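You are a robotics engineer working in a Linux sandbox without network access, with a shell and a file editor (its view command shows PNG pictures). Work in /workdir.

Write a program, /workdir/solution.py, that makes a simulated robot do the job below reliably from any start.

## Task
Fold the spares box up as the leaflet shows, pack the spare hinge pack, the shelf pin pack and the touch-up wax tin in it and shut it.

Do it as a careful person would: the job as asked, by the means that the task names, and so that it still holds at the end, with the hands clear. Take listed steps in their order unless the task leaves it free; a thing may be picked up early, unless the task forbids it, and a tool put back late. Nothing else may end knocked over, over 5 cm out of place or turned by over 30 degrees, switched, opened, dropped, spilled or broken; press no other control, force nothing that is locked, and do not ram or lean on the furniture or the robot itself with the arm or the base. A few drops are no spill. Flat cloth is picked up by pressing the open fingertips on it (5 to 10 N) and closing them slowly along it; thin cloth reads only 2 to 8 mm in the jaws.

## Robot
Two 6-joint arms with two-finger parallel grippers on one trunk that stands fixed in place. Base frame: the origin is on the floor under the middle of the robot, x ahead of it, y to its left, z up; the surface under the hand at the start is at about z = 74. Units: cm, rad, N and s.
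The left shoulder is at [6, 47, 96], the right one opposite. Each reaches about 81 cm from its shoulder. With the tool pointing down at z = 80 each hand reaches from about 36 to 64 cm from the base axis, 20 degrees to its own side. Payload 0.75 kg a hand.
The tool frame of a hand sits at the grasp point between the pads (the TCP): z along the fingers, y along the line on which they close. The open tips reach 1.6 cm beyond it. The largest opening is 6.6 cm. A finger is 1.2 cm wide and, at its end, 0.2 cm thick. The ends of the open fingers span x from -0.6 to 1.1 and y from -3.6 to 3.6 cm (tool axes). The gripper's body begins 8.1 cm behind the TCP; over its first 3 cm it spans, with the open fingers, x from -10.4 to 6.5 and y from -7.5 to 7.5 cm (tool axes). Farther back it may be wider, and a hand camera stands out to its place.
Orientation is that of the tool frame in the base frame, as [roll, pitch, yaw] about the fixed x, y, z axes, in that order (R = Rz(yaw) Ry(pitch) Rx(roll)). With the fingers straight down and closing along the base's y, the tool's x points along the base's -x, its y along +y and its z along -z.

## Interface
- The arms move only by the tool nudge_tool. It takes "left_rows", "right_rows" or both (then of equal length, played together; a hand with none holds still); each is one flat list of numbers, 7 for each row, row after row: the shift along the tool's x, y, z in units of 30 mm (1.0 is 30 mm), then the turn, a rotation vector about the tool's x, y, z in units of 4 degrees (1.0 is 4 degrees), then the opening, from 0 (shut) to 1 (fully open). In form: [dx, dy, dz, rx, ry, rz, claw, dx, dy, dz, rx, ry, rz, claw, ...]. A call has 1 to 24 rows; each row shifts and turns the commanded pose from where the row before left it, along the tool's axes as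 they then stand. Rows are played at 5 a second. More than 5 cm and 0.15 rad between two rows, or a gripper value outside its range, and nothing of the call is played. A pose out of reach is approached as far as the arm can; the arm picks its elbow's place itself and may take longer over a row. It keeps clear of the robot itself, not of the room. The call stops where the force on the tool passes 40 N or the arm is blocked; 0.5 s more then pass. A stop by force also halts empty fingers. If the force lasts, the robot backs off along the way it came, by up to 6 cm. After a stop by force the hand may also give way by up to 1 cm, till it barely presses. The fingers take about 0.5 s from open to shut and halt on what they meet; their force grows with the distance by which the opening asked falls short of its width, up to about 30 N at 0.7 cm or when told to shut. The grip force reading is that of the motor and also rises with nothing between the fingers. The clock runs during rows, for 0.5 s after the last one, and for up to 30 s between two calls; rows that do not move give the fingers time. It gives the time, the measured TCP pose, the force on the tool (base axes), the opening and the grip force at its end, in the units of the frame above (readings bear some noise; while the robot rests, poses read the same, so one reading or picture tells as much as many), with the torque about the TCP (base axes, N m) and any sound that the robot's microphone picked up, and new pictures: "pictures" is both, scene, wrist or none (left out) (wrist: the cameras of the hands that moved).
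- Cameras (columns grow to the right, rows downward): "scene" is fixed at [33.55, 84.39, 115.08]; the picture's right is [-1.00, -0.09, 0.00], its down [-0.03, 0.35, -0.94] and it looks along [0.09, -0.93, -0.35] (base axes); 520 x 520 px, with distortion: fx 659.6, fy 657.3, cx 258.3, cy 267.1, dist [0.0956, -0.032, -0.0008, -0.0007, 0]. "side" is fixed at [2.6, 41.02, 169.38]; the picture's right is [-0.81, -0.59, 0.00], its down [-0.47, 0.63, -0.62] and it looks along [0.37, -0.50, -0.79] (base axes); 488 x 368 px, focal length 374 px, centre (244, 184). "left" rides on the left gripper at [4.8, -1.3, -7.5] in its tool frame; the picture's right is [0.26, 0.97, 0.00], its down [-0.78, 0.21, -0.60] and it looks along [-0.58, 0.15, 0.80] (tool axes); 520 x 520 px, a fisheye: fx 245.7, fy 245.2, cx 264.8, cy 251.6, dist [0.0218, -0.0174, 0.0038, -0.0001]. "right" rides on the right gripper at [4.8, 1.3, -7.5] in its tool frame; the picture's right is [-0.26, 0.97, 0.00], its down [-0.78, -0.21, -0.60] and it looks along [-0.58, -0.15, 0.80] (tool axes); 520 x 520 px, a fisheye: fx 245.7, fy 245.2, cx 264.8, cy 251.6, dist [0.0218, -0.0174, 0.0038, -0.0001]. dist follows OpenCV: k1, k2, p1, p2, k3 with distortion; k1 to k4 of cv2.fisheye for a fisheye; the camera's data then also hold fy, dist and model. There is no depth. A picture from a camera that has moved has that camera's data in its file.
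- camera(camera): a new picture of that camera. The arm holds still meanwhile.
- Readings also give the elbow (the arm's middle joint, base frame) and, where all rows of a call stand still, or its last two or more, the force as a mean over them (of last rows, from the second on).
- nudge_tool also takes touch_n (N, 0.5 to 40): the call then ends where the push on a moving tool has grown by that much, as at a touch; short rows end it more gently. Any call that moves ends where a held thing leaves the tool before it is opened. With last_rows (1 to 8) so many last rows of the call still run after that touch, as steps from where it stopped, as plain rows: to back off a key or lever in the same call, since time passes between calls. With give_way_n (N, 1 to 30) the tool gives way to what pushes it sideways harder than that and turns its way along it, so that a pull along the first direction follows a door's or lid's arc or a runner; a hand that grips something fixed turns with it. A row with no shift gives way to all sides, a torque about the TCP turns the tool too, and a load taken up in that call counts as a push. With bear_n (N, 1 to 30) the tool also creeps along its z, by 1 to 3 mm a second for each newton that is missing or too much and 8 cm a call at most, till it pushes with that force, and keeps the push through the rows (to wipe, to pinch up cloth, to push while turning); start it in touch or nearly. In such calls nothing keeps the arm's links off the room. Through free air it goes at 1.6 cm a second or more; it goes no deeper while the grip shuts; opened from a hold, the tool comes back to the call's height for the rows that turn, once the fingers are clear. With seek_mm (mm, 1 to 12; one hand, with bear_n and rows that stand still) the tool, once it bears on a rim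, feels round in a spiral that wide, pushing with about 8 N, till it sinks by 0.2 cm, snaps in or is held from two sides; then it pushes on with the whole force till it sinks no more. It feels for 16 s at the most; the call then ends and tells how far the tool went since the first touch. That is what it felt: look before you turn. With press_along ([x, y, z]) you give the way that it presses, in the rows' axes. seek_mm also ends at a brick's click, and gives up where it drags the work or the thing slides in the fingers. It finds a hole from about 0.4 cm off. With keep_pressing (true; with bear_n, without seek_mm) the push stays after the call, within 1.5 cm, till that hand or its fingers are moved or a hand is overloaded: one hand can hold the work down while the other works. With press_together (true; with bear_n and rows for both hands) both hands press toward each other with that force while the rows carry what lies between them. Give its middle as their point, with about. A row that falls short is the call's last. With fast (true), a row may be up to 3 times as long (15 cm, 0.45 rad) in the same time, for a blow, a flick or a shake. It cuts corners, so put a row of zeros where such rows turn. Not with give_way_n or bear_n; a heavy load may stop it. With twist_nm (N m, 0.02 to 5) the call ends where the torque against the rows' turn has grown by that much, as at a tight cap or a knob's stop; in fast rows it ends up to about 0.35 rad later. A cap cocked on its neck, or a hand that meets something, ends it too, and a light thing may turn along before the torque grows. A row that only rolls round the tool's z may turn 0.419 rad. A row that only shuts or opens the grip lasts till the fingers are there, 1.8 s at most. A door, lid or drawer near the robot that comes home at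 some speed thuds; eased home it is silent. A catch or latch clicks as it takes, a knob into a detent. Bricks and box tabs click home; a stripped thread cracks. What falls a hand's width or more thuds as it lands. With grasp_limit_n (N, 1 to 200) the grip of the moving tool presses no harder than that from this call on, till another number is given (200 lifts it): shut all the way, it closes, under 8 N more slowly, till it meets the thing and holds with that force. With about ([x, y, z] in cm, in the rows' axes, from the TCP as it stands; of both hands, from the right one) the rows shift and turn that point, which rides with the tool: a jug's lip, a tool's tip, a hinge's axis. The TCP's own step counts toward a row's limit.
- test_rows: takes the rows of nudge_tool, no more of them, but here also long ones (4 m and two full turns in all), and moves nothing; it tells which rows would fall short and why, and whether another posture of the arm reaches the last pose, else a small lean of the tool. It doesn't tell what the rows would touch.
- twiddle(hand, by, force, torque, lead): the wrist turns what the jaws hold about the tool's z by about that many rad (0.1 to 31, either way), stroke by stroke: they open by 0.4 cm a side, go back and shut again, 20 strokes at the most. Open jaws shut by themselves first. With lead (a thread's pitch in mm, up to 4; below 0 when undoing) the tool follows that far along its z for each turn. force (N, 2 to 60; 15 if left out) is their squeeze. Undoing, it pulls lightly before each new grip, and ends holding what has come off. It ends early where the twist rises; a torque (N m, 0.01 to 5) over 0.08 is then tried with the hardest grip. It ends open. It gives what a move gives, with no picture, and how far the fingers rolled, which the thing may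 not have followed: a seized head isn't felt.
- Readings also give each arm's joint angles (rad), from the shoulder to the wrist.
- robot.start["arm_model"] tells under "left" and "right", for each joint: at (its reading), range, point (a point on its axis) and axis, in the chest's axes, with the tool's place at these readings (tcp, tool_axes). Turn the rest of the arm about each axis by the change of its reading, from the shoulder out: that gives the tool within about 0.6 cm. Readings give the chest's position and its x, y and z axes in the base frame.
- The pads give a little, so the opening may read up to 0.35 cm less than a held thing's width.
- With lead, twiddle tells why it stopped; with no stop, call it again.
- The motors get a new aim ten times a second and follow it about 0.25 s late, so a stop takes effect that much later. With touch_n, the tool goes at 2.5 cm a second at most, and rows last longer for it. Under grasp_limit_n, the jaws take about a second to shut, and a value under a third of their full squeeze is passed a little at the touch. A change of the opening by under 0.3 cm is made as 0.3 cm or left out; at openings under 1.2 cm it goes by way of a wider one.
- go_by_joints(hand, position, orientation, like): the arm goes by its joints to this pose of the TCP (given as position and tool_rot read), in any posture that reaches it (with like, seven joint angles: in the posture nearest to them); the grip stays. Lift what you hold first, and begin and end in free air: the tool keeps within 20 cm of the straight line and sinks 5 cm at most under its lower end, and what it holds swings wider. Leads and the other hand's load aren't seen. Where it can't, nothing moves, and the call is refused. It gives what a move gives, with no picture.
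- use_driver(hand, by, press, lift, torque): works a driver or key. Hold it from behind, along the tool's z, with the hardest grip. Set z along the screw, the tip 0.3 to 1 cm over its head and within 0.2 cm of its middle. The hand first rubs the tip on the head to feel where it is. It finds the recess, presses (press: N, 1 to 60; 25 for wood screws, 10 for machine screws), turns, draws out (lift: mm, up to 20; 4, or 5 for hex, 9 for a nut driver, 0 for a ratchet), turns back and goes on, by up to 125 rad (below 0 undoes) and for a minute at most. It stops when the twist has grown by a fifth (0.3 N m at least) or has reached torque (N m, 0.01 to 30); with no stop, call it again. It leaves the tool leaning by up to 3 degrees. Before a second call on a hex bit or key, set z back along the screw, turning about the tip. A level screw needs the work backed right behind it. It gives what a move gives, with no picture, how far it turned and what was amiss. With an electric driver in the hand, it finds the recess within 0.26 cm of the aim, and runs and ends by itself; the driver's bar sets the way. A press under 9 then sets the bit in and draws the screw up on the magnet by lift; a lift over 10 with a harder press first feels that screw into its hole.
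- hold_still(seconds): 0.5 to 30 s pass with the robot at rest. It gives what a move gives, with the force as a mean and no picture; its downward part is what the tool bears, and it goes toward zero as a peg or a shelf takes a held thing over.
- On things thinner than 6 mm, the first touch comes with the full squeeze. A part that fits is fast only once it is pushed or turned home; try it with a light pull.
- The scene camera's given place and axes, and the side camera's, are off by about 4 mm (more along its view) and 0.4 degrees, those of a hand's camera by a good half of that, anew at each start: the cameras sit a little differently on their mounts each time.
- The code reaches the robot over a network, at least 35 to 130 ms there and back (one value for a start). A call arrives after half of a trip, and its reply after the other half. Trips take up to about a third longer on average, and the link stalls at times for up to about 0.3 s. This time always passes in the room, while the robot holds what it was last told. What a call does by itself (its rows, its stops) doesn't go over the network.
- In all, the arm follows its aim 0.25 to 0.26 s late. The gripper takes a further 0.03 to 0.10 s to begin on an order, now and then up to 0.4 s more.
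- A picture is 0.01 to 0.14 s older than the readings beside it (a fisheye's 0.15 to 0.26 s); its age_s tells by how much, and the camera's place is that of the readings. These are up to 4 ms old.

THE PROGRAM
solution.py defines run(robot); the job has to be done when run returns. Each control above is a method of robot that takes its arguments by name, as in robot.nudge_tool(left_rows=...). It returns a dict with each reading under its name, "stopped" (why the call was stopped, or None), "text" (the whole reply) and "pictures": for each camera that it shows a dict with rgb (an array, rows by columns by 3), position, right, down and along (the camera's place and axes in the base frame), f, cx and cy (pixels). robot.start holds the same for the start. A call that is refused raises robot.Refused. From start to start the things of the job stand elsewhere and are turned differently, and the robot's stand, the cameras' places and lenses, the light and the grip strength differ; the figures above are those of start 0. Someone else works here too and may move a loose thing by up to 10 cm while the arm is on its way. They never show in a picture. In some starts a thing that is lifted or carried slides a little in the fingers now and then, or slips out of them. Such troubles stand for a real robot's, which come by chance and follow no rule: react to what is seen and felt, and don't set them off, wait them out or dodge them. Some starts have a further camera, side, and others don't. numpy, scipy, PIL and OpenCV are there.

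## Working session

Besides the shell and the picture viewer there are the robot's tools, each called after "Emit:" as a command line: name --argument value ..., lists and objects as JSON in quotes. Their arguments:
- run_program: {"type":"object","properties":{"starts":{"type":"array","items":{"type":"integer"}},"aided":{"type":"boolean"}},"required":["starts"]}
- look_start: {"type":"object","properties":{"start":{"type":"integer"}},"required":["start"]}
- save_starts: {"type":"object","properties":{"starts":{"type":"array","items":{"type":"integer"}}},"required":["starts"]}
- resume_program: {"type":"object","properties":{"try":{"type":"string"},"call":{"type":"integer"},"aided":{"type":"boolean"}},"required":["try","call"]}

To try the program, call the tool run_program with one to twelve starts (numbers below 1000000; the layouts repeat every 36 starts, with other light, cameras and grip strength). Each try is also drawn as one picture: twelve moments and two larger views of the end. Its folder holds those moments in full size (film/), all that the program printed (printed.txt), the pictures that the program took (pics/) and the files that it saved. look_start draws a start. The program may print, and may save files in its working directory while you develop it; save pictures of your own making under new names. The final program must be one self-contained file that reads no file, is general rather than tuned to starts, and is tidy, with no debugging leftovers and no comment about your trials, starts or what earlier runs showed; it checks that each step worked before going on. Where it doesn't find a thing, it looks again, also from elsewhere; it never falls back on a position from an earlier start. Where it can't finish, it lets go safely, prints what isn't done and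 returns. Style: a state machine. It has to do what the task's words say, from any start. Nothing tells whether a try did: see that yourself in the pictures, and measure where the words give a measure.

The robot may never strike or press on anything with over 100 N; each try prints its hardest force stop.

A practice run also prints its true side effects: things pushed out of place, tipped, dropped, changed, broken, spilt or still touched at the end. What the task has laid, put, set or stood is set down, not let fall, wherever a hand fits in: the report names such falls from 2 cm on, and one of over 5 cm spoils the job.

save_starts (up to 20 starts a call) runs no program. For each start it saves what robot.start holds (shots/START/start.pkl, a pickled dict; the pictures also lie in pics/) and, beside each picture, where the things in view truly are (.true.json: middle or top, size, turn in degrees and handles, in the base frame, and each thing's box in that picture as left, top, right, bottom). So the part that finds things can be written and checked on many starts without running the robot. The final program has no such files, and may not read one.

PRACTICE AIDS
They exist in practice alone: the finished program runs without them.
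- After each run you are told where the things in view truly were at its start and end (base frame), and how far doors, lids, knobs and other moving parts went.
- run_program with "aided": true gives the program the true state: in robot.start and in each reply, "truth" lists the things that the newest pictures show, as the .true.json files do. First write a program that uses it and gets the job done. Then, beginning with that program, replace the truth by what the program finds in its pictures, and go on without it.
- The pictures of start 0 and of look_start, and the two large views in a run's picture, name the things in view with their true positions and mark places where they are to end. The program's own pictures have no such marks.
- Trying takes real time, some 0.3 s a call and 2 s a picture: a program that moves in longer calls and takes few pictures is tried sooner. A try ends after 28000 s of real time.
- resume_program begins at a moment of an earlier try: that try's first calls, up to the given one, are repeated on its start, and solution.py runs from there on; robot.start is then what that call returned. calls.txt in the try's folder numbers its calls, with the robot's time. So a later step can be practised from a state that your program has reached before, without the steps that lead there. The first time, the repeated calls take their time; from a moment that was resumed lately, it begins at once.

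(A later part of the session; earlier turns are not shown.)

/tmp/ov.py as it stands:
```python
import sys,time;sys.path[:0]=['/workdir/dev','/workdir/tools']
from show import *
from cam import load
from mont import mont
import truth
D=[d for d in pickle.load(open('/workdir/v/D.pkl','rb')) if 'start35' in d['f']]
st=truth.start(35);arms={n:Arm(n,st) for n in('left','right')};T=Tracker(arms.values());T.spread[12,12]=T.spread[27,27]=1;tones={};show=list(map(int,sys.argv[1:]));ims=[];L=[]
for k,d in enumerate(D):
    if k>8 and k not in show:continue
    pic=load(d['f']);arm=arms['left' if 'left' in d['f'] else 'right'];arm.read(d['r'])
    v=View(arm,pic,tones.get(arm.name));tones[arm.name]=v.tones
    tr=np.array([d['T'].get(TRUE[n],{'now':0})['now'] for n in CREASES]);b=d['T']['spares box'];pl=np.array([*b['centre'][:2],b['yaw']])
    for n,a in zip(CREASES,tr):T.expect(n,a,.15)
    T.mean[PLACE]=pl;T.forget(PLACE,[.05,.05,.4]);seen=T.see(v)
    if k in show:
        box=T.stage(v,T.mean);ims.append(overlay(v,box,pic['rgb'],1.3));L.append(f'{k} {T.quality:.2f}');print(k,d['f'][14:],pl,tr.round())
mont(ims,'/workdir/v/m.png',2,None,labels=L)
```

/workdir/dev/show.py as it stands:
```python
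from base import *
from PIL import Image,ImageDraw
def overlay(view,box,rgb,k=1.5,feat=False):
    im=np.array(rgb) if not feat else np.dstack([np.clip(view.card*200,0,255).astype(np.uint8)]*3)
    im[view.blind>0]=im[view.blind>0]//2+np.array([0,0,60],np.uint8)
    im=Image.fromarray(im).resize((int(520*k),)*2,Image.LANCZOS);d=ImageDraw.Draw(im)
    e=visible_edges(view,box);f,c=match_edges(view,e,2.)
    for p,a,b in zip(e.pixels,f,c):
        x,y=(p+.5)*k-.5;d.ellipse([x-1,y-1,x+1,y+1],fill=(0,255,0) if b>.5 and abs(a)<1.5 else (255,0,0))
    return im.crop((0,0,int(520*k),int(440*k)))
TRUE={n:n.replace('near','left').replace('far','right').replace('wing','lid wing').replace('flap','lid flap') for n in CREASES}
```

```bash
cd /workdir && cat src/c_sight.py; cat tools/ov.py
```

```text
# ---------------------------------------------------------------------------------- seeing

def finger(w):
    """Corners of a finger at an opening, in tool axes from the point between the tips."""
    return np.array([(x, w / 2 + y, -up) for up, wide, thick in
                     ((0, .7, .2), (1.6, 1.4, 1), (3.6, 2.2, 1.8), (5.6, 2.9, 2.4), (7.4, 2.9, 2.4))
                     for x in (-wide, wide) for y in (0, thick)])


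class View:
    """A picture from a hand's fisheye."""

    def __init__(self, arm, picture, tones=None):
        self.arm, self.joints = arm, arm.angles
        self.focus = np.array([picture["f"], picture["fy"]])
        self.centre = np.array([picture["cx"], picture["cy"]])
        self.dist = np.array(picture["dist"], float)
        tip, tool = arm.forward(self.joints)[:2]
        self.seat = tool.T @ (picture["position"] - tip + arm.stand)
        self.mount = tool.T @ np.column_stack([picture[k] for k in ("right", "down", "along")])
        self.locate(arm.offset, np.zeros(6), arm.stand)
        rgb = cv2.GaussianBlur(picture["rgb"].astype(np.float32), (0, 0), .7)
        rows, columns = np.indices(rgb.shape[:2])
        hidden = (np.hypot(columns - self.centre[0], rows - self.centre[1]) > 290).astype(np.uint8)
        hidden[440:] = 1
        for side in (1, -1):
            corners = self.project(self.tip + (finger(arm.width) * (1, side, 1)) @ self.tool.T)
            cv2.fillConvexPoly(hidden, cv2.convexHull(corners.astype(np.int32)), 1)
        self.tones = tones or self.find_tones(rgb[hidden == 0])
        white, wood = self.tones
        self.colour = rgb / white
        least, most = self.colour.min(2), self.colour.max(2)
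        self.card = (least - wood * most) / (1 - wood)      # 1 on lit card, 0 on wood and cut edges
        black = cv2.morphologyEx((most < .24).astype(np.uint8), cv2.MORPH_OPEN, np.ones((7, 7)))
        self.hidden = cv2.dilate(hidden, np.ones((7, 7)))
        self.blind = self.hidden | cv2.dilate(black, np.ones((7, 7)))
        # 1 for card and paper, -1 for wood and 0 where nothing can be seen
        self.whiteness = np.clip(5 * (least / (most + 1e-3) - wood) / (1 - wood) - 2, -1, 1) * (1 - self.blind)

    def imagined(self, pose):
        """The same camera, without a picture, with the hand at another pose."""
        view = copy.copy(self)
        view.joints, view.blind = self.arm.solve(pose) - self.arm.offset, self.hidden
        return view

    @staticmethod
    def find_tones(pixels):
        """The colour of lit card, and the share of blue in the wood."""
        blue = pixels.min(1)
        white = np.median(pixels[blue > np.percentile(blue, 95)], axis=0)
        pixels = pixels / white
        pixels = pixels[pixels.max(1) > .3]
        shares = pixels.min(1) / pixels.max(1)
        return white, np.median(shares[shares < .78])

    def locate(self, offset, slip, stand):
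        """Sets the camera's place from the arm's errors and the camera's slip on the hand."""
        tip, self.tool, pivots, self.hinges = self.arm.forward(self.joints + offset)
        self.tip, self.pivots = tip + stand - self.arm.stand, pivots + stand - self.arm.stand
        self.eye = self.tip + self.tool @ (self.seat + slip[:3])
        self.R = self.tool @ turn(slip[3:]) @ self.mount

    def project(self, points):
        local = (points - self.eye) @ self.R
        radius = np.hypot(local[..., :1], local[..., 1:2]) + 1e-9
        angle = np.arctan2(radius, local[..., 2:])
        bent = angle * np.polyval([*self.dist[::-1], 1], angle ** 2)
        return local[..., :2] / radius * bent * self.focus + self.centre

    def on_plane(self, pixels, height):
        """The points of a level plane that these pixels show."""
        flat = (pixels - self.centre) / self.focus
        bent = np.linalg.norm(flat, axis=-1, keepdims=True) + 1e-9
        angle = bent
        for _ in range(4):
            angle = bent / np.polyval([*self.dist[::-1], 1], angle ** 2)
        rays = np.concatenate([flat / bent * np.sin(angle), np.cos(angle)], -1) @ self.R.T
        return self.eye + rays * (height - self.eye[2]) / np.minimum(rays[..., 2:], -1e-3)

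    @staticmethod
    def read(image, pixels, outside=0., order=1):
        return map_coordinates(image, [pixels[..., 1], pixels[..., 0]], order=order, cval=outside)

    def off_card(self, points):
        """Which of these points the picture shows in the colour of wood or of an item."""
        return self.read(self.whiteness, self.project(points), order=0) < -.5

    def sees(self, pixels):
        return self.read(self.blind, pixels, 1, 0) == 0


Edges = namedtuple("Edges", "panel cut faint points pixels normals pull")


def visible_edges(view, box, among=slice(None)):
    """The edge points of the box at which this view should show card giving way to brown."""
    points, outs, normals = (part[among] for part in box.rim())
    panel, cut = SHAPE.panel[among], SHAPE.cut[among]
    distance = np.linalg.norm(view.eye - points, axis=1, keepdims=True)
    toward = (view.eye - points) / distance
    facing = (normals * toward).sum(1, keepdims=True)
    across = np.cross(np.cross(outs, normals), toward)
    across /= np.linalg.norm(across, axis=1, keepdims=True)
    across *= np.sign((across * outs).sum(1, keepdims=True))
    face = np.sign(facing) * normals
    points = points + CARD / 2 * np.where(cut[:, None], face, across)
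    band = -CARD * (face * across).sum(1) * view.focus[0] / distance[:, 0]     # its width in pixels
    own = np.arange(len(NAMES))[:, None] == panel
    inside = np.where(own, -np.inf, box.hits(view.eye, points - .2 * across)).max(0)
    behind = np.where(own, -np.inf, box.hits(view.eye, points + .25 * across))
    beyond, backdrop = behind.max(0), box.turns[behind.argmax(0), 2, 2]
    brink = (facing[:, 0] < 0) & (face[:, 2] > .5) & (np.abs(backdrop) < .4)    # a lit top before a dim wall
    faint = ~cut & (np.isfinite(beyond) | (points[:, 2] < TABLE + .6))          # these may be lost in shadow
    pixels = view.project(points)
    keep = (view.sees(pixels) & (inside < .2) & (beyond < .4 - .2 * ~brink) & (np.abs(facing[:, 0]) > .12)
            & (np.isinf(beyond) | cut & (band > 1.3) | brink))
    points, pixels, across = points[keep], pixels[keep], across[keep]
    slopes = np.stack([view.project(points + .01 * way) - pixels for way in (X, Y, Z)], 2) * 100
    along = np.einsum("nij,nj->ni", slopes, np.cross(outs, normals)[keep])
    ways = along[:, ::-1] * (1, -1) / np.linalg.norm(along, axis=1, keepdims=True)
    pull = np.einsum("ni,nij->nj", ways, slopes)
    sign = np.sign((pull * across).sum(1, keepdims=True))
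    return Edges(panel[keep], cut[keep], faint[keep], points, pixels, ways * sign, pull * sign)


def match_edges(view, edges, reach):
    """How far out (pixels) the picture has each edge, and how clearly (0 to 1)."""
    steps = np.arange(-reach - 2, reach + 2.1, .5)
    pixels = edges.pixels[:, None] + steps[:, None] * edges.normals[:, None]
    values = view.read(view.card, pixels)
    inner, outer = np.maximum(values[:, :-6], values[:, 1:-5]), values[:, 5:-1]
    steps = steps[3:-3]
    clear = np.clip((inner - outer) / np.maximum(inner, .3) * 1.7, 0, 1) * (inner > .12)
    clear *= view.sees(pixels[:, 3:-3])
    drop = values[:, 1:-5] - values[:, 5:-1]
    peaks = (drop[:, 1:-1] >= drop[:, :-2]) & (drop[:, 1:-1] > drop[:, 2:])
    best = (peaks * (clear * np.exp(-.5 * (steps / reach) ** 2))[:, 1:-1]).argmax(1) + 1
    rows = np.arange(len(best))
    before, top, after = (drop[rows, best + k] for k in (-1, 0, 1))
    fine = .25 * (before - after) / np.minimum(before - 2 * top + after, -1e-6)
    return steps[best] + np.clip(fine, -.5, .5), clear[rows, best] * peaks[rows, best - 1]


def agreement(view, box, among=slice(None), reach=2.):
    """For each edge that should be seen: its panel, how well the picture bears it out, its weight."""
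    edges = visible_edges(view, box, among)
    found, clear = match_edges(view, edges, reach)
    fits = clear * np.exp(-.5 * (found / reach) ** 2)
    return edges.panel, fits, np.where(edges.faint, np.maximum(fits, .2), 1)


PLACE, ANGLES, JITTER = slice(30, 33), slice(33, 47), slice(47, 53)
SURE = 3            # degrees of doubt under which a crease's angle counts as known
UNSURE = 5          # and from which it has to be searched for

Fit = namedtuple("Fit", "quality support state spread seen")


class Tracker:
    """A Kalman filter on the arms' joint offsets, their cameras' seats and the box's state."""

    def __init__(self, arms):
        self.arms = list(arms)
        self.flip = 1
        self.mean = np.zeros(53)
        hand = [.01, .008, .008, .04, .04, .04] + [.17] * 3 + [.003] * 3 + [.3, .15, .12]
        self.spread = np.diag(np.square(hand * 2 + [9, 9, 30] + [.2] * 14 + [0] * 6))

    @property
    def box(self):
        return Box(self.mean[PLACE], self.mean[ANGLES], self.flip)

    def likely_boxes(self):
        """The box with its very doubtful creases at angles all over their likely range."""
        doubts = np.sqrt(np.diag(self.spread)[ANGLES])
        doubts[doubts <= 8] = 0
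        return [Box(self.mean[PLACE], self.mean[ANGLES] + k * doubts, self.flip)
                for k in ((-2, -1, 0, 1, 2) if doubts.any() else (0,))]

    def hand(self, arm):
        """Where the state has an arm's joint offsets, its camera's slip and its stand."""
        first = 15 * self.arms.index(arm)
        return slice(first, first + 6), slice(first + 6, first + 12), slice(first + 12, first + 15)

    def forget(self, where, doubt):
        index = np.arange(len(self.mean))[where]
        self.spread[index] = self.spread[:, index] = 0
        self.spread[index, index] = np.square(doubt)

    def expect(self, name, angle, doubt):
        """Notes that a crease has been worked, and about where it should have come to rest."""
        index = ANGLES.start + CREASES.index(name)
        self.mean[index] = angle
        self.forget([index], doubt)

    def loosen(self, place, angles):
        """Allows for the box having shifted, and for these creases having moved by so much."""
        more = np.zeros(len(self.mean))
        more[PLACE] = place, place, 4 * place
        more[ANGLES] = [angles.get(name, .1 + .8 * (abs(angle) > 1.5)) for name, angle in self.box.angles.items()]
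        self.spread += np.diag(more ** 2)

    def doubt(self, name):
        index = ANGLES.start + CREASES.index(name)
        return np.sqrt(self.spread[index, index])

    def adopt(self, mean, spread):
        self.mean, self.spread = mean, spread
        for arm in self.arms:
            arm.offset, _, arm.stand = (mean[part].copy() for part in self.hand(arm))

    def touch(self, arm, height):
        """Learns from the fingertips being at a known height."""
        tip, _, pivots, hinges = arm.forward(arm.angles + arm.offset)
        slope = np.zeros(len(self.mean))
        joints, _, stand = self.hand(arm)
        slope[joints], slope[stand] = np.cross(hinges, tip - pivots)[:, 2], Z
        gain = self.spread @ slope / (slope @ self.spread @ slope + .04 ** 2)
        self.adopt(self.mean + gain * (height - tip[2]), self.spread - np.outer(gain, slope @ self.spread))

    def stage(self, view, state):
        """Puts the camera where this state has it, and gives the state's box."""
        joints, slip, stand = self.hand(view.arm)
        view.locate(state[joints], state[slip] + state[JITTER], state[stand])
        return Box(state[PLACE], state[ANGLES], self.flip)

    def place_camera(self, view):
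        """Puts the camera of any picture where the present state has it."""
        view.locate(*(self.mean[part] for part in self.hand(view.arm)))

    def slopes(self, view, box, edges):
        """How many pixels each edge point moves out for each unit of the state."""
        def about(pivots, hinges):
            return np.einsum("nj,nkj->nk", edges.pull, np.cross(hinges, edges.points[:, None] - pivots))

        joints, slip, stand = self.hand(view.arm)
        result = np.zeros((len(edges.points), len(self.mean)))
        result[:, joints], result[:, stand] = -about(view.pivots, view.hinges), -edges.pull
        result[:, slip] = result[:, JITTER] = -np.hstack([edges.pull @ view.tool, about(view.eye, view.tool.T)])
        result[:, PLACE] = np.hstack([edges.pull[:, :2], np.radians(about(box.origin, Z))])
        pivots = np.einsum("kij,kj->ki", box.turns, [p.crease for p in PANELS.values()]) + box.shifts
        outs = np.einsum("kij,kj->ki", box.turns, [p.out for p in PANELS.values()])
        swings = about(pivots, np.cross(outs, box.turns[:, :, 2])) * MOVES[:, edges.panel].T
        result[:, ANGLES] = np.radians(swings[:, 1:])
        return result

    def refine(self, view, state, reaches, trusted):
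        """Fits the state to the edges of the trusted panels."""
        prior = np.linalg.inv(self.spread)
        for reach in reaches:
            box = self.stage(view, state)
            edges = visible_edges(view, box, trusted[SHAPE.panel])
            found, clear = match_edges(view, edges, reach)
            slopes, step = self.slopes(view, box, edges), np.zeros(len(state))
            for scale in np.maximum(reach / np.arange(1.5, 5), .9):
                miss = (found - slopes @ step) / scale
                weights = clear ** 2 * np.where(edges.cut, .3, .1) / (scale * (1 + miss ** 2)) ** 2
                sureness = prior + slopes.T @ (weights[:, None] * slopes)
                step = np.linalg.solve(sureness, slopes.T @ (weights * found) - prior @ (state - self.mean))
            state = state + step
        return state, np.linalg.inv(sureness)

    def scan(self, view, state, names, trusted):
        """Tries one crease at all its likely angles, or two together more coarsely."""
        index = [ANGLES.start + CREASES.index(name) for name in names]
        doubts, grids, coarse = np.array([self.doubt(name) for name in names]), [], 1.7 ** (len(names) - 1)
        for name, mean, doubt in zip(names, self.mean[index], doubts):
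            reach, most = (3 * doubt, 100) if name in ("back wall", "lid") else (max(2.5 * doubt, 48), 150)
            angles = np.arange(mean - reach, mean + reach, coarse * (1.3 if name == "lid" else 2.5))
            grids.append(angles[(angles > (-50 if "ear" in name else -8)) & (angles < most)])
        faces = SHAPE.faces[(MOVES[NAMES.index(names[0])] & trusted)[SHAPE.label(SHAPE.faces)]]

        def score(angles):
            state[index] = angles
            box = self.stage(view, state)
            _, fits, weights = agreement(view, box, trusted[SHAPE.panel], 2.5 * coarse)
            return ((fits - .35) @ weights - 1.5 * view.off_card(box.folded(faces)).sum()
                    - 3 * np.log1p(((angles - self.mean[index]) / doubts) ** 2 / 3).sum())

        state[index] = max(itertools.product(*grids), key=score)

    def search(self, view, reach, twist):
        """The state with the box where its outline fits best, within so many cm and degrees."""
        state = self.mean.copy()
        box = self.stage(view, state)
        points, outs, _ = box.rim()
        around = (points + 1.6 * outs)[SHAPE.cut][::3]
        around = around[np.isinf(box.hits(view.eye, around).max(0))]
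        points = np.vstack([box.folded(SHAPE.faces[::3]), around]) - box.origin
        signs = np.where(np.arange(len(points)) < len(points) - len(around), 1, -1.5)
        image = cv2.GaussianBlur(view.whiteness, (0, 0), 2)
        steps = np.linspace(-reach, reach, 2 * min(int(reach), 13) + 1)
        places = box.origin + np.array([(x, y, 0) for x in steps for y in steps])
        best = -np.inf
        for yaw in np.arange(-twist, twist + .1, 4.):
            pixels = view.project(places[:, None] + points @ spin(Z, yaw).T)
            scores = view.read(image, pixels, order=0) @ signs
            if scores.max() > best:
                best, state[PLACE] = scores.max(), [*places[scores.argmax(), :2], box.place[2] + yaw]
        return state

    def fit(self, view, state, reaches):
        """Fits the state to a picture: first the panels that are well known, then the others."""
        def placed():
            return np.array([not set(lineage(name)) & set(doubtful) for name in NAMES])

        doubtful = [name for name in CREASES if self.doubt(name) >= UNSURE]
        state, spread = self.refine(view, state, reaches, placed())
        while doubtful:
            names = [doubtful.pop(0)]
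            if names == ["back wall"] and "lid" in doubtful:
                names.append(doubtful.pop(doubtful.index("lid")))
            self.scan(view, state, names, placed())
            state, spread = self.refine(view, state, (3,), placed())
        state, spread = self.refine(view, state, (4, 3, 2.5), placed())
        box = self.stage(view, state)
        panels, fits, weights = agreement(view, box)
        support, expected = (np.bincount(panels, values, len(NAMES)) for values in (fits * weights, weights))
        seen = {name for group in (np.eye(len(NAMES)), MOVES)
                for name, good in zip(NAMES, group @ support > np.maximum(3, group @ expected / 2)) if good}
        surprise = (state - self.mean) @ np.linalg.solve(self.spread, state - self.mean)
        lid = box.folded(SHAPE.faces[SHAPE.label(SHAPE.faces) == NAMES.index("lid")])
        quality = (support.sum() / (expected.sum() + 10) - max(0, surprise - 60) / 300
                   - max(0, 2 * view.off_card(lid).mean() - .1))
        return Fit(quality, support.sum(), state, spread, seen)

    def adopt_fit(self, view, fit):
        """Takes the fit over, but for the doubtful creases that the picture doesn't show."""
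        guesses = [(name, angle, self.doubt(name)) for name, angle in self.box.angles.items()]
        self.adopt(fit.state, fit.spread)
        self.stage(view, fit.state)
        for name, angle, doubt in guesses:
            if doubt >= UNSURE and name not in fit.seen:
                self.expect(name, angle, doubt)
            elif doubt >= UNSURE and self.doubt(name) >= SURE:
                self.expect(name, self.box[name], max(UNSURE, self.doubt(name)))

    def see(self, view, reach=0):
        """Takes in a picture; with a reach (cm), the box is looked for that far off if need be."""
        self.mean[JITTER] = 0
        self.forget(JITTER, [.06] * 3 + [.002] * 3)
        fit = self.fit(view, self.mean.copy(), (14, 9, 6, 4))
        if fit.quality < .7 and reach:
            loose = copy.copy(self)
            loose.spread = self.spread.copy()
            loose.forget(PLACE, [9, 9, 30])
            found = self.search(view, reach, 44)
            near, far = (tracker.fit(view, found.copy(), (20, 14, 9, 6, 4)) for tracker in (self, loose))
            far = far._replace(quality=(far.quality - .04) * (far.support > 50))
            fit = max(fit, near, far, key=lambda f: f.quality)
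        self.quality = fit.quality
        if fit.quality > .55:
            self.adopt_fit(view, fit)
        return fit.quality > .55

    def worth(self, view, names):
        """How much a picture from an imagined view would tell of the box's place and these creases."""
        box = self.stage(view, self.mean)
        edges = visible_edges(view, box)
        wanted = [*range(PLACE.start, PLACE.stop), *(ANGLES.start + CREASES.index(n) for n in names)]
        slopes = self.slopes(view, box, edges)[edges.cut][:, wanted] * ([.1, .1, .5] + [1.5] * len(names))
        doubts = np.diag(np.linalg.inv(.05 * slopes.T @ slopes + .02 * np.eye(len(wanted))))
        return -np.log(doubts + .1).sum() + np.log(1 + edges.cut.sum())
"python3 tools/ov.py RUN call... : refit logged pictures, draw overlays to v/ov.png"
import sys,json;sys.path[:0]=['/workdir/dev']
from drv import *
from show import overlay,Image
def load(run):
    d=sorted(glob.glob('/workdir/runs/'+run+'*'),key=len)[0];L=pickle.load(open(d+'/log.pkl','rb'))
    m=re.search(r'#(\d+)',open(d+('/trace.txt' if os.path.exists(d+'/trace.txt') else '/printed.txt')).read());n0=int(m[1]) if m else 0
    snap=pickle.load(open(sorted(glob.glob(d+'/snap_*.pkl'))[0],'rb'))
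    files=sorted((f for f in glob.glob(d+'/pics/*.png') if not os.path.basename(f).startswith('000_')),key=lambda f:int(os.path.basename(f).split('_')[0]))
    pics=[(i,e) for i,e in enumerate(L,n0+1) if 'pic' in e];files=files[-len(pics):]
    return snap,{i:(e,f) for (i,e),f in zip(pics,files)}
def rebuild(snap,e,f):
    p=e['pic'];tr=snap['tracker'];tr.flip=p['flip'];tr.adopt(p['mean'].copy(),p['spread'].copy())
    arm=tr.arms[p['hand']=='right'];arm.angles=p['joints'];arm.width=p['width']
    pic=json.load(open(f[:-3]+'json'));pic['rgb']=np.array(Image.open(f).convert('RGB'));pic['position']=np.array(pic['position'])
    return tr,View(arm,pic,p['tones']),pic['rgb']
def versus(tr,e,names=None):
    T=e['T'];b=tr.box;t=T['spares box']
    return ' '.join(f"{short(n)}={b[n]:.0f}({tr.doubt(n):.0f})/{T[true_name(n,b.flip)]['now']:.0f}" for n in CREASES if true_name(n,b.flip) in T and (abs(b[n]-T[true_name(n,b.flip)]['now'])>2.5 or tr.doubt(n)>3))+' e%.1f,%.1f,%.0f'%(b.place[0]-t['centre'][0],b.place[1]-t['centre'][1],(b.place[2]-t['yaw']+90)%180-90)
if __name__=='__main__':
    snap,P=load(sys.argv[1]);ims=[]
    if len(sys.argv)<3: print(list(P))
    for c in sys.argv[2:]:
        e,f=P[int(c)];tr,v,rgb=rebuild(snap,e,f);ok=tr.see(v,13);print(c,ok,'q%.2f'%tr.quality,versus(tr,e))
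        ims.append(overlay(v,tr.stage(v,tr.mean),rgb,1.2 if len(sys.argv)<5 else .95))
    if ims:
        n=min(3,len(ims));w,h=ims[0].size;S=Image.new('RGB',(w*n,h*((len(ims)+n-1)//n)))
        for k,im in enumerate(ims):S.paste(im,(k%n*w,k//n*h))
        S.save('/workdir/v/ov.png')
```

```bash
cd /workdir; ls; wc -l src/*.py
```

```text
__pycache__
build.sh
cand_095.py
dev
go.sh
good_085.py
old
pics
runs
shots
solution.py
src
start0
tools
v
   376 src/a_arm.py
   174 src/b_box.py
   365 src/c_sight.py
   184 src/d_room.py
   359 src/e_moves.py
   524 src/f_bench.py
   473 src/g_job.py
  2455 total
```

```bash
cd /workdir; cat src/g_job.py
```

```text
# ---------------------------------------------------------------------------------- the job

SIDES = ["far side", "near side"]
EARS = ["far front ear", "near front ear", "far back ear", "near back ear"]
WINGS = ["far wing", "near wing"]


def reach_berth(box, hand, u, v, camera):
    """Where the hand sets an item down in the box."""
    hand.go(box.hand(u, v, 9, camera, 0, 6), box.hand(u, v, .9, camera, 0, 6))


class Job(Bench):
    """The state machine. Each state checks its own work and gives the next state."""

    def __init__(self, robot):
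        super().__init__(robot)
        self.state, self.failed, self.faults = self.survey, None, Counter()

    @property
    def order(self):
        return [self.survey, self.sides, self.crease_inner_wall, self.ears, self.front_wall, self.back_wall,
                self.lid_flaps, self.pack, self.lift_lid, self.shut, self.tuck, self.check]

    # ------------------------------------------------------------------ taking stock

    def find_blank(self, view):
        """Looks for the flat blank anywhere before the robot, either way round."""
        trials = []
        for flip in (1, -1):
            trial = copy.copy(self.tracker)
            trial.flip, trial.mean, trial.spread = flip, self.tracker.mean.copy(), self.tracker.spread.copy()
            trial.mean[PLACE] = 40, -5 * flip, 0
            trial.forget(PLACE, [9, 9, 30])
            trial.forget(JITTER, [.06] * 3 + [.002] * 3)
            trial.mean = trial.search(view, 26, 48)
            trials.append((trial.fit(view, trial.mean.copy(), (25, 20, 14, 9, 6, 4)), flip))
        fit, flip = max(trials, key=lambda trial: trial[0].quality)
        if fit.quality > .65:
            self.tracker.flip = flip
            self.tracker.adopt_fit(view, fit)
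        return fit.quality > .65

    def map_room(self, views):
        """Finds the table, the leaflet and the items in the pictures from high up."""
        for view in views:
            self.tracker.place_camera(view)
        box = self.box
        self.edge = find_table_edge(views, box)
        grid = np.array([(x, y, TABLE) for x in range(15, 70) for y in range(-70, 71)])
        self.bare = cKDTree(grid[table_evidence(views, box, grid) < 0])
        self.solids = [PLATFORM, find_leaflet([views[1], views[6]], box)]
        if self.solids[1] is None:
            raise Fault("can't find the leaflet")
        for item in self.items:
            item.error = np.inf
            for view in views:
                item.spot(view)

    def calibrate(self, end):
        """Learns a hand's errors from pictures of the blank in several postures, and from a touch."""
        hand, box, options = self.hand(end), self.box, []
        self.park(self.other(hand))
        for distance in (19, 28, 37):
            if len(options) < 12:
                options += [pose for v in (6 + 14 * end, 6 + 2 * end)
                            for pose, _ in self.vantages(hand, box.at(0, v), distance, (0, 40))]
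        joints, chosen = np.array([hand.solve(pose) for pose in options]), [0]
        while len(chosen) < 5:
            chosen.append(np.linalg.norm(joints[:, None] - joints[chosen], axis=2).min(1).argmax())
        for view in self.tour(hand, [options[k] for k in sorted(chosen, key=lambda k: joints[k, 5])], 5):
            self.tracker.see(view, 13)
        above, height = self.touch_spot(hand, (0, end))
        self.travel(hand, above)
        hand.go(raised(above, height + 1.1), rest=0)
        hand.go(raised(above, height - .8), step=.3, rest=2)
        self.tracker.touch(hand, TABLE + height)
        hand.go(above, rest=0)

    def touch_spot(self, hand, camera):
        """A pose over flat card or bare table near the hand's place of work, and the height under it."""
        box, usual = self.box, np.array([38, 10.5 * np.sign(hand.shoulder[1]), TABLE])
        ring = np.array([(r * cos(a), r * sin(a), 0) for r in (1, 2.5) for a in range(0, 360, 45)])
        options = []
        for spot in usual + np.array([(x, y, 0) for x in range(-10, 9, 2) for y in range(-16, 17, 2)]):
            card = SHAPE.label(box.local(spot + ring)) >= 0
            pose = box.hand(*box.local(spot)[:2], 6, camera)
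            if ((card.all() or not card.any()) and self.edge.gap(spot + ring)[0] > 1
                    and all(item.solid().gap(spot + ring)[0] > 5 for item in self.loose)
                    and np.linalg.norm((spot - hand.shoulder)[:2]) < 54
                    and self.clearance(hand, [pose, raised(pose, 0)]) > 1):
                options.append((np.linalg.norm(spot - usual) - 8 * card[0], pose, CARD * card[0]))
        return min(options, key=lambda option: option[0])[1:]

    def survey(self):
        views, found = [], False
        for hand in self.rig.hands:
            hand.anchor()
        for hand in self.rig.hands:
            for view in self.sweep_table(hand):
                views.append(view)
                if found:
                    self.tracker.see(view, 13)
                else:
                    found = self.find_blank(view)
        if not found:
            raise Fault("can't find the blank")
        self.map_room(views)
        for end in (1, -1):
            self.calibrate(end)
        self.map_room(views)
        for item in self.items:
            if item.centre is None:
                self.locate(item)
        return self.sides

    # ------------------------------------------------------------------ folding

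    def prising(self, name, dip=2.4, top=52):
        end = 1 if PANELS[name].parent == "lid" else -1
        camera = (0, end) if name in SIDES + WINGS else (-1, 0)
        return Act(prise, self.hand(end), name, camera, 4 * (name in SIDES), dip, top)

    def strip(self, hand):
        """Lays down card that has come up with a fingertip, and pins it while that hand lifts."""
        end = 1 if hand is self.hand(-1) else -1
        u, v, _ = self.box.local(hand.aim.p)
        pin = Act(press, self.other(hand), end, v + end * (12 - abs(u) / 3), 30, 18, -.4 * u)
        hand.go(raised(hand.aim, .4), step=.8)
        self.holders.add(hand)
        self.tracker.loosen(1.5, {})
        with self.holding(pin):
            hand.shift(8 * Z, step=.6)
            self.holders.remove(hand)

    def prise_up(self, name, enough, *then):
        """Prises a panel up till it stays this high, then makes room for the acts that follow."""
        dips, dip = itertools.cycle((3.1, 2.4, 3.6, 1.9)), 2.4
        for attempt in range(9):
            before = self.box[name]
            if before > enough:
                self.arrange(*then)
                return
            top = 32 if before < 6 and name.startswith("far") else 52
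            act = self.prising(name, dip, top)
            if not attempt or self.slack([act], self.box)[0] < -.8:
                self.arrange(act, then=then)
            self.perform(act)
            self.tracker.expect(name, before + .3 * top, 10)
            if PANELS[name].parent == "lid":
                self.tracker.loosen(0, {"back wall": 4, "lid": 2})
            if not self.tracker.see(self.picture(act.hand), 13):
                self.strip(act.hand)
            if not self.knows([name]):
                self.look(act.hand, name, here=False)
            if self.box[name] < before + 4:
                dip = next(dips)
        raise Fault(f"the {name} won't come off the table")

    def fold_to(self, name, least, aim, top, act_for, jostled=()):
        """Overfolds a panel, further each time, till it comes to rest at `least` degrees or more."""
        for _ in range(4):
            act = act_for(top)
            self.perform(act)
            self.tracker.expect(name, aim - 4, 13)
            for other, angle, doubt in jostled:
                self.tracker.expect(other, angle, doubt)
            self.look(act.hand, name)
            if self.box[name] >= least:
                return
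            top = min(top + min((aim - self.box[name]) / 2, 10), 168)
        raise Fault(f"the {name} won't stay up")

    def side_acts(self, name, top=152):
        return Act(press, self.hand(1), 1, 4, 25), Act(fold_over, self.hand(-1), name, (0, 1), -4, 12, top, 20)

    def sides(self):
        while todo := [name for name in SIDES if self.box[name] < 82]:
            name = min(todo, key=lambda side: self.plan([self.prising(side), *self.side_acts(side)]).cost)
            hold, push = self.side_acts(name)
            self.prise_up(name, 23, hold, push)
            ears = [(ear, -30, 12) for ear in EARS if PANELS[ear].parent == name]
            with self.holding(hold):
                self.fold_to(name, 82, 92, 150, lambda top: self.side_acts(name, top)[1], ears)
        return self.crease_inner_wall

    def crease_inner_wall(self):
        """Gives the inner wall its first crease while there is still room for the hand."""
        self.prise_up("inner wall", 17)
        return self.ears

    def ears(self):
        for name in EARS:
            u, end = np.sign(PANELS[name].crease[:2]).astype(int)
            side, hand = PANELS[name].parent, self.hand(end)
            if self.tracker.doubt(name) > 4:
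                self.look(hand, name, here=False)
            if self.box[name] < 70:
                def sweep(top):
                    return Act(sweep_ear, hand, name, 21 if u > 0 else 12, top)

                hold = Act(clamp, self.other(hand), -end, u, *((6, 25) if end < 0 else (-1.5, 15)))
                self.arrange(hold, sweep(150))
                with self.holding(hold):
                    self.tracker.expect(side, 90, 2)
                    self.tracker.loosen(0, {ear: 6 for ear in EARS if PANELS[ear].parent == side})
                    self.look(hand, name, here=False)
                    self.fold_to(name, 70, 85, 150, sweep)
                self.tracker.loosen(.3, {side: 3})
        return self.front_wall

    def front_wall(self):
        hand = self.hand(-1)
        hold = Act(press, self.hand(1), 1, 3.5, 35)
        lift, crack, roll = (Act(move, hand) for move in (lift_front_wall, break_wall_top, roll_wall_over))

        def expect(angles, doubts):
            for expectation in zip(WALL, angles, doubts):
                self.tracker.expect(*expectation)

        def cracked():
            return self.box["wall top"] + self.box["inner wall"] > 60

        self.arrange(hold, lift, crack, roll)
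        with self.holding(hold):
            if self.box["front wall"] < 15:
                self.perform(lift)
                expect((37, 4, min(self.box["inner wall"], 38)), (8, 1, 6))
                self.look(hand, "front wall")
            if self.box["front wall"] < 75:
                if not cracked():
                    self.perform(crack)
                    expect((22, 56, 25), (6, 1, 12))
                    self.look(hand, "front wall", "inner wall")
                if not cracked():
                    raise Fault("the wall's top crease hasn't given")
                self.rig.clicks = 0
                if not .5 < self.perform(roll) < 1.7:
                    expect((55, 64, 40), (18, 5, 20))
                    raise Fault("the inner wall hasn't come down")
                expect((90, 80, 100), (4, 2, 2))
            for ear in EARS[:2]:
                self.tracker.expect(ear, 90, 1)
            for height, lean in ((3, 14), (2, 16), (3.5, 18), (1.2, 12), (2, -8)):
                if self.rig.clicks >= 2:
                    break
                self.perform(Act(lock_wall, hand, height, lean))
        self.look(hand, "front wall")
        if self.rig.clicks < 1 or abs(self.box["front wall"] - 90) > 8:
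            raise Fault("the tabs haven't gone into their slots")
        return self.back_wall

    def back_wall(self):
        """Stands the back wall up, with the flap for a handle."""
        hand = self.hand(1)
        hold, up = Act(press, self.hand(-1), -1, -2, 25), Act(raise_back_wall, hand)
        self.prise_up("flap", 10, hold, up)
        with self.holding(hold):
            self.perform(up)
            for expectation in (("back wall", 1, 3), ("lid", 2, 3), ("flap", 30, 10)):
                self.tracker.expect(*expectation)
            self.look(hand, "lid", "flap")
        return self.lid_flaps

    def lid_flaps(self):
        hand, hold = self.hand(1), Act(press, self.hand(-1), -1, 16.2, 30)
        for name, camera, lean, dwell, least, aim, first in (
                *((wing, (0, -1), 12, 15, 90, 96, 149) for wing in WINGS), ("flap", (-1, 0), 0, 0, 58, 68, 128)):
            def push(top):
                return Act(fold_over, hand, name, camera, 0, lean, top, dwell)

            if self.box[name] < least:
                self.prise_up(name, 23, hold, push(first))
                with self.holding(hold):
                    self.tracker.expect("back wall", 0, 1)
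                    self.tracker.expect("lid", 0, 1)
                    self.fold_to(name, least, aim, first, push)
                self.tracker.loosen(.2, {"back wall": 2, "lid": 2})
        return self.pack

    # ------------------------------------------------------------------ packing and shutting

    def stow(self, item):
        """Sets an item down in its berth, and gives the hand that did."""
        self.locate(item)
        hand = self.nearest(item)
        if self.grasps(item, hand)[0].R[2, 2] > -.999:
            self.put_aside(item)
            self.locate(item)
        berth = Act(reach_berth, hand, *item.berth, (0, -1 if hand is self.hand(-1) else 1))
        self.arrange(berth)
        self.look(hand, here=False)
        with self.in_hand(item, hand):
            goal = berth.poses(self.box)[-1]
            self.carry(item, hand, goal._replace(p=hand.aim.p[2] * Z + goal.p * (1, 1, 0) + CARD * Z, w=0))
        return hand

    def in_box(self, item, view):
        """Whether this picture, or else a closer look, shows the item in the box."""
        if not self.sight(item, view, .3):
            self.locate(item)
        return (np.abs(self.box.local(item.points())) < (9.7, 8.6, 5.2)).all()

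    def pack(self):
        for item in self.items:
            if item not in self.packed:
                hand = self.stow(item)
                self.tracker.loosen(1, {})
                view, due = self.look(hand, here=False), self.packed | {item}
                self.packed = {thing for thing in due if self.in_box(thing, view)}
                if missing := due - self.packed:
                    raise Fault(f"the {missing.pop().name} isn't in the box")
        return self.lift_lid

    def lift_lid(self):
        """Gives the lid its crease, which also leaves its end off the table."""
        hand = self.hand(1)
        hold, lift = Act(press, self.hand(-1), -1, 11.6, 28), Act(crease_lid, hand)
        for _ in range(3):
            if lid_section(self.box)[2] > 7.5 and self.box["lid"] > 7:
                return self.shut
            self.arrange(hold, lift)
            with self.holding(hold):
                self.tracker.expect("back wall", 0, 1)
                self.perform(lift)
            self.tracker.expect("back wall", 3, 3)
            self.tracker.expect("lid", 18, 8)
            self.look(hand, "lid", here=False)
        raise Fault("the lid won't come off the table")

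    def shut(self):
        """Brings the lid most of the way over, with the box held down by its front wall."""
        front, back = self.hand(-1), self.hand(1)
        braces = [Act(press, front, -1, -8.75, 42, 12, 0, 5.5)] * (lid_gap(self.box) > 55)
        over = Act(bring_lid_over, back, 45)
        self.arrange(*braces, over, Act(tuck_reach, front))
        for brace in braces:
            self.perform(brace)
            self.holders.add(front)
        self.perform(over)
        self.holders = {back}
        if braces:
            back.wait(15)
            front.bear(0 * Z)
            front.go(*(self.box.hand(0, v, z, (0, 1), 42) for v, z in ((-9.5, 7), (-15, 9))), step=1.)
        for name in EARS[2:]:
            self.tracker.expect(name, 90, 1)
        return self.tuck

    def tuck(self):
        """With the lid nearly down, pushes the flap inside the front wall and presses the lid home."""
        front, back = self.hand(-1), self.hand(1)
        held, asked = self.box, 45
        for attempt in range(3):
            back.play([astride_fold(held, gap) for gap in span(asked, 27, 2.5)], rest=3)
            self.look_at_lid(27, (self.box["flap"], 12), "flap")
            box, gap, flap = self.box, lid_gap(self.box), self.box["flap"]
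            if gap > 35:
                raise Fault("the lid hasn't come down")
            self.travel(front, raised(box.hand(0, -17, 0, (0, 1), 45), 11))
            front.go(on_flap(box, gap, flap - 22, 3.1), step=1.)
            front.load = box.way(0, 6 + 2 * attempt)
            front.play([on_flap(box, np.interp(angle, (flap, 108), (gap, gap - 2)), angle, 3.1)
                        for angle in span(flap - 22, 108, 7)], rest=2)
            gaps, asked = span(gap, 10, 1.6), 10 - max(0, gap - 27)
            self.rig.play({back: [astride_fold(held, g + asked - 10) for g in gaps],
                           front: [on_flap(box, min(g, gap - 2), 108, np.interp(g, (10, 17), (1.6, 3.1)))
                                   for g in gaps]}, rest=2)
            front.relax()
            front.shift(box.way(0, -7, 2.5), step=.8)
            if self.flap_is_in():
                break
        else:
            raise Fault("the flap won't go in")
        back.play([astride_fold(held, gap) for gap in span(asked, asked - 8, 2)])
        self.tracker.expect("lid", 92 - self.box["back wall"], 3)
        self.travel(front, Act(press_home, front).poses(self.box)[0])
        press_home(self.box, front)
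        back.shift(box.way(0, .8, 1), step=.5, rest=0)
        back.shift(9 * Z, step=1., rest=0)
        self.holders.clear()
        return self.check

    def look_at_lid(self, gap, flap, *names):
        """Measures the lid, which should be about `gap` degrees from shut on an upright back wall."""
        self.tracker.loosen(.6, {})
        for expectation in (("back wall", 89, 2), ("lid", 91 - gap, 6), ("flap", *flap)):
            self.tracker.expect(*expectation)
        self.look(self.hand(-1), "lid", *names, here=False)

    def flap_is_in(self):
        """Looks at the lid's height, then from right above for a flap before the front wall."""
        front = self.hand(-1)
        self.look_at_lid(10, (75, 28))
        self.tracker.expect("flap", 75, 28)
        self.travel(front, peering(self.box.at(0, -8, 27), self.box.at(0, -4, 5), self.box.way(0, 1)))
        self.look(front)
        edge = self.box.local(self.box.folded(np.array([[0, 34.65, CARD / 2]])))[0]
        if lid_gap(self.box) > 15 or self.tracker.doubt("flap") < UNSURE and edge[1] < -9.3:
            return False
        self.tracker.expect("flap", 90, 3)
        return True

    def check(self):
        """Makes sure that the lid stays level with the hands off it."""
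        front = self.hand(-1)
        for attempt in range(3):
            self.tracker.expect("back wall", 88, 2)
            self.tracker.expect("lid", 90, 10)
            self.tracker.loosen(.7, {})
            front.wait(10)
            self.look(front, "lid", here=False)
            if not 2 < lid_gap(self.box) < 12 or attempt == 2:
                break
            self.perform(Act(press_home, front, .4 * (attempt + 1)))
        if lid_gap(self.box) > 5:
            raise Fault("the lid hasn't stayed shut")
        for hand in self.rig.hands:
            self.park(hand)

    # ------------------------------------------------------------------ running

    def recover(self):
        """Frees the hands and finds the box again, then takes the work up where it failed."""
        self.holders.clear()
        for hand in sorted(self.rig.hands, key=lambda hand: hand.load[2], reverse=True):
            self.free(hand)
        if self.faults[self.failed] > 5 or self.faults.total() > 20:
            return self.give_up
        if self.failed in (self.tuck, self.check):
            for expectation in zip(COVER, (55, 35, 70), (15, 18, 20)):
                self.tracker.expect(*expectation)
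        if self.failed != self.survey:
            self.tracker.loosen(1, {})
            self.find_box_again()
            for name in CREASES:
                if self.tracker.doubt(name) > 8:
                    with suppress(Fault):
                        self.look(self.hand(1 if PANELS[name].crease[1] > 0 else -1), name, here=False)
        return self.lift_lid if self.failed in (self.shut, self.tuck, self.check) else self.failed

    def find_box_again(self):
        """Looks for the box where it was, else all over the table."""
        with suppress(Fault):
            self.look(self.hand(1), here=False)
            return
        if not any(self.tracker.see(view, 26) for hand in self.rig.hands for view in self.sweep_table(hand)):
            raise Fault("can't find the box")

    def give_up(self):
        names = [state.__name__.replace("_", " ") for state in self.order[self.order.index(self.failed):]]
        print("Not done:", ", ".join(names))
        for hand in self.rig.hands:
            with suppress(Fault):
                self.park(hand)

    def step(self):
        try:
            self.state = self.state()
        except (Fault, ValueError) as fault:
            print(f"{self.state.__name__}: {fault}")
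            if self.state != self.recover:
                self.failed = self.state
            self.faults[self.failed] += 1
            self.state = self.recover


def run(robot):
    job = Job(robot)
    while job.state:
        job.step()
```

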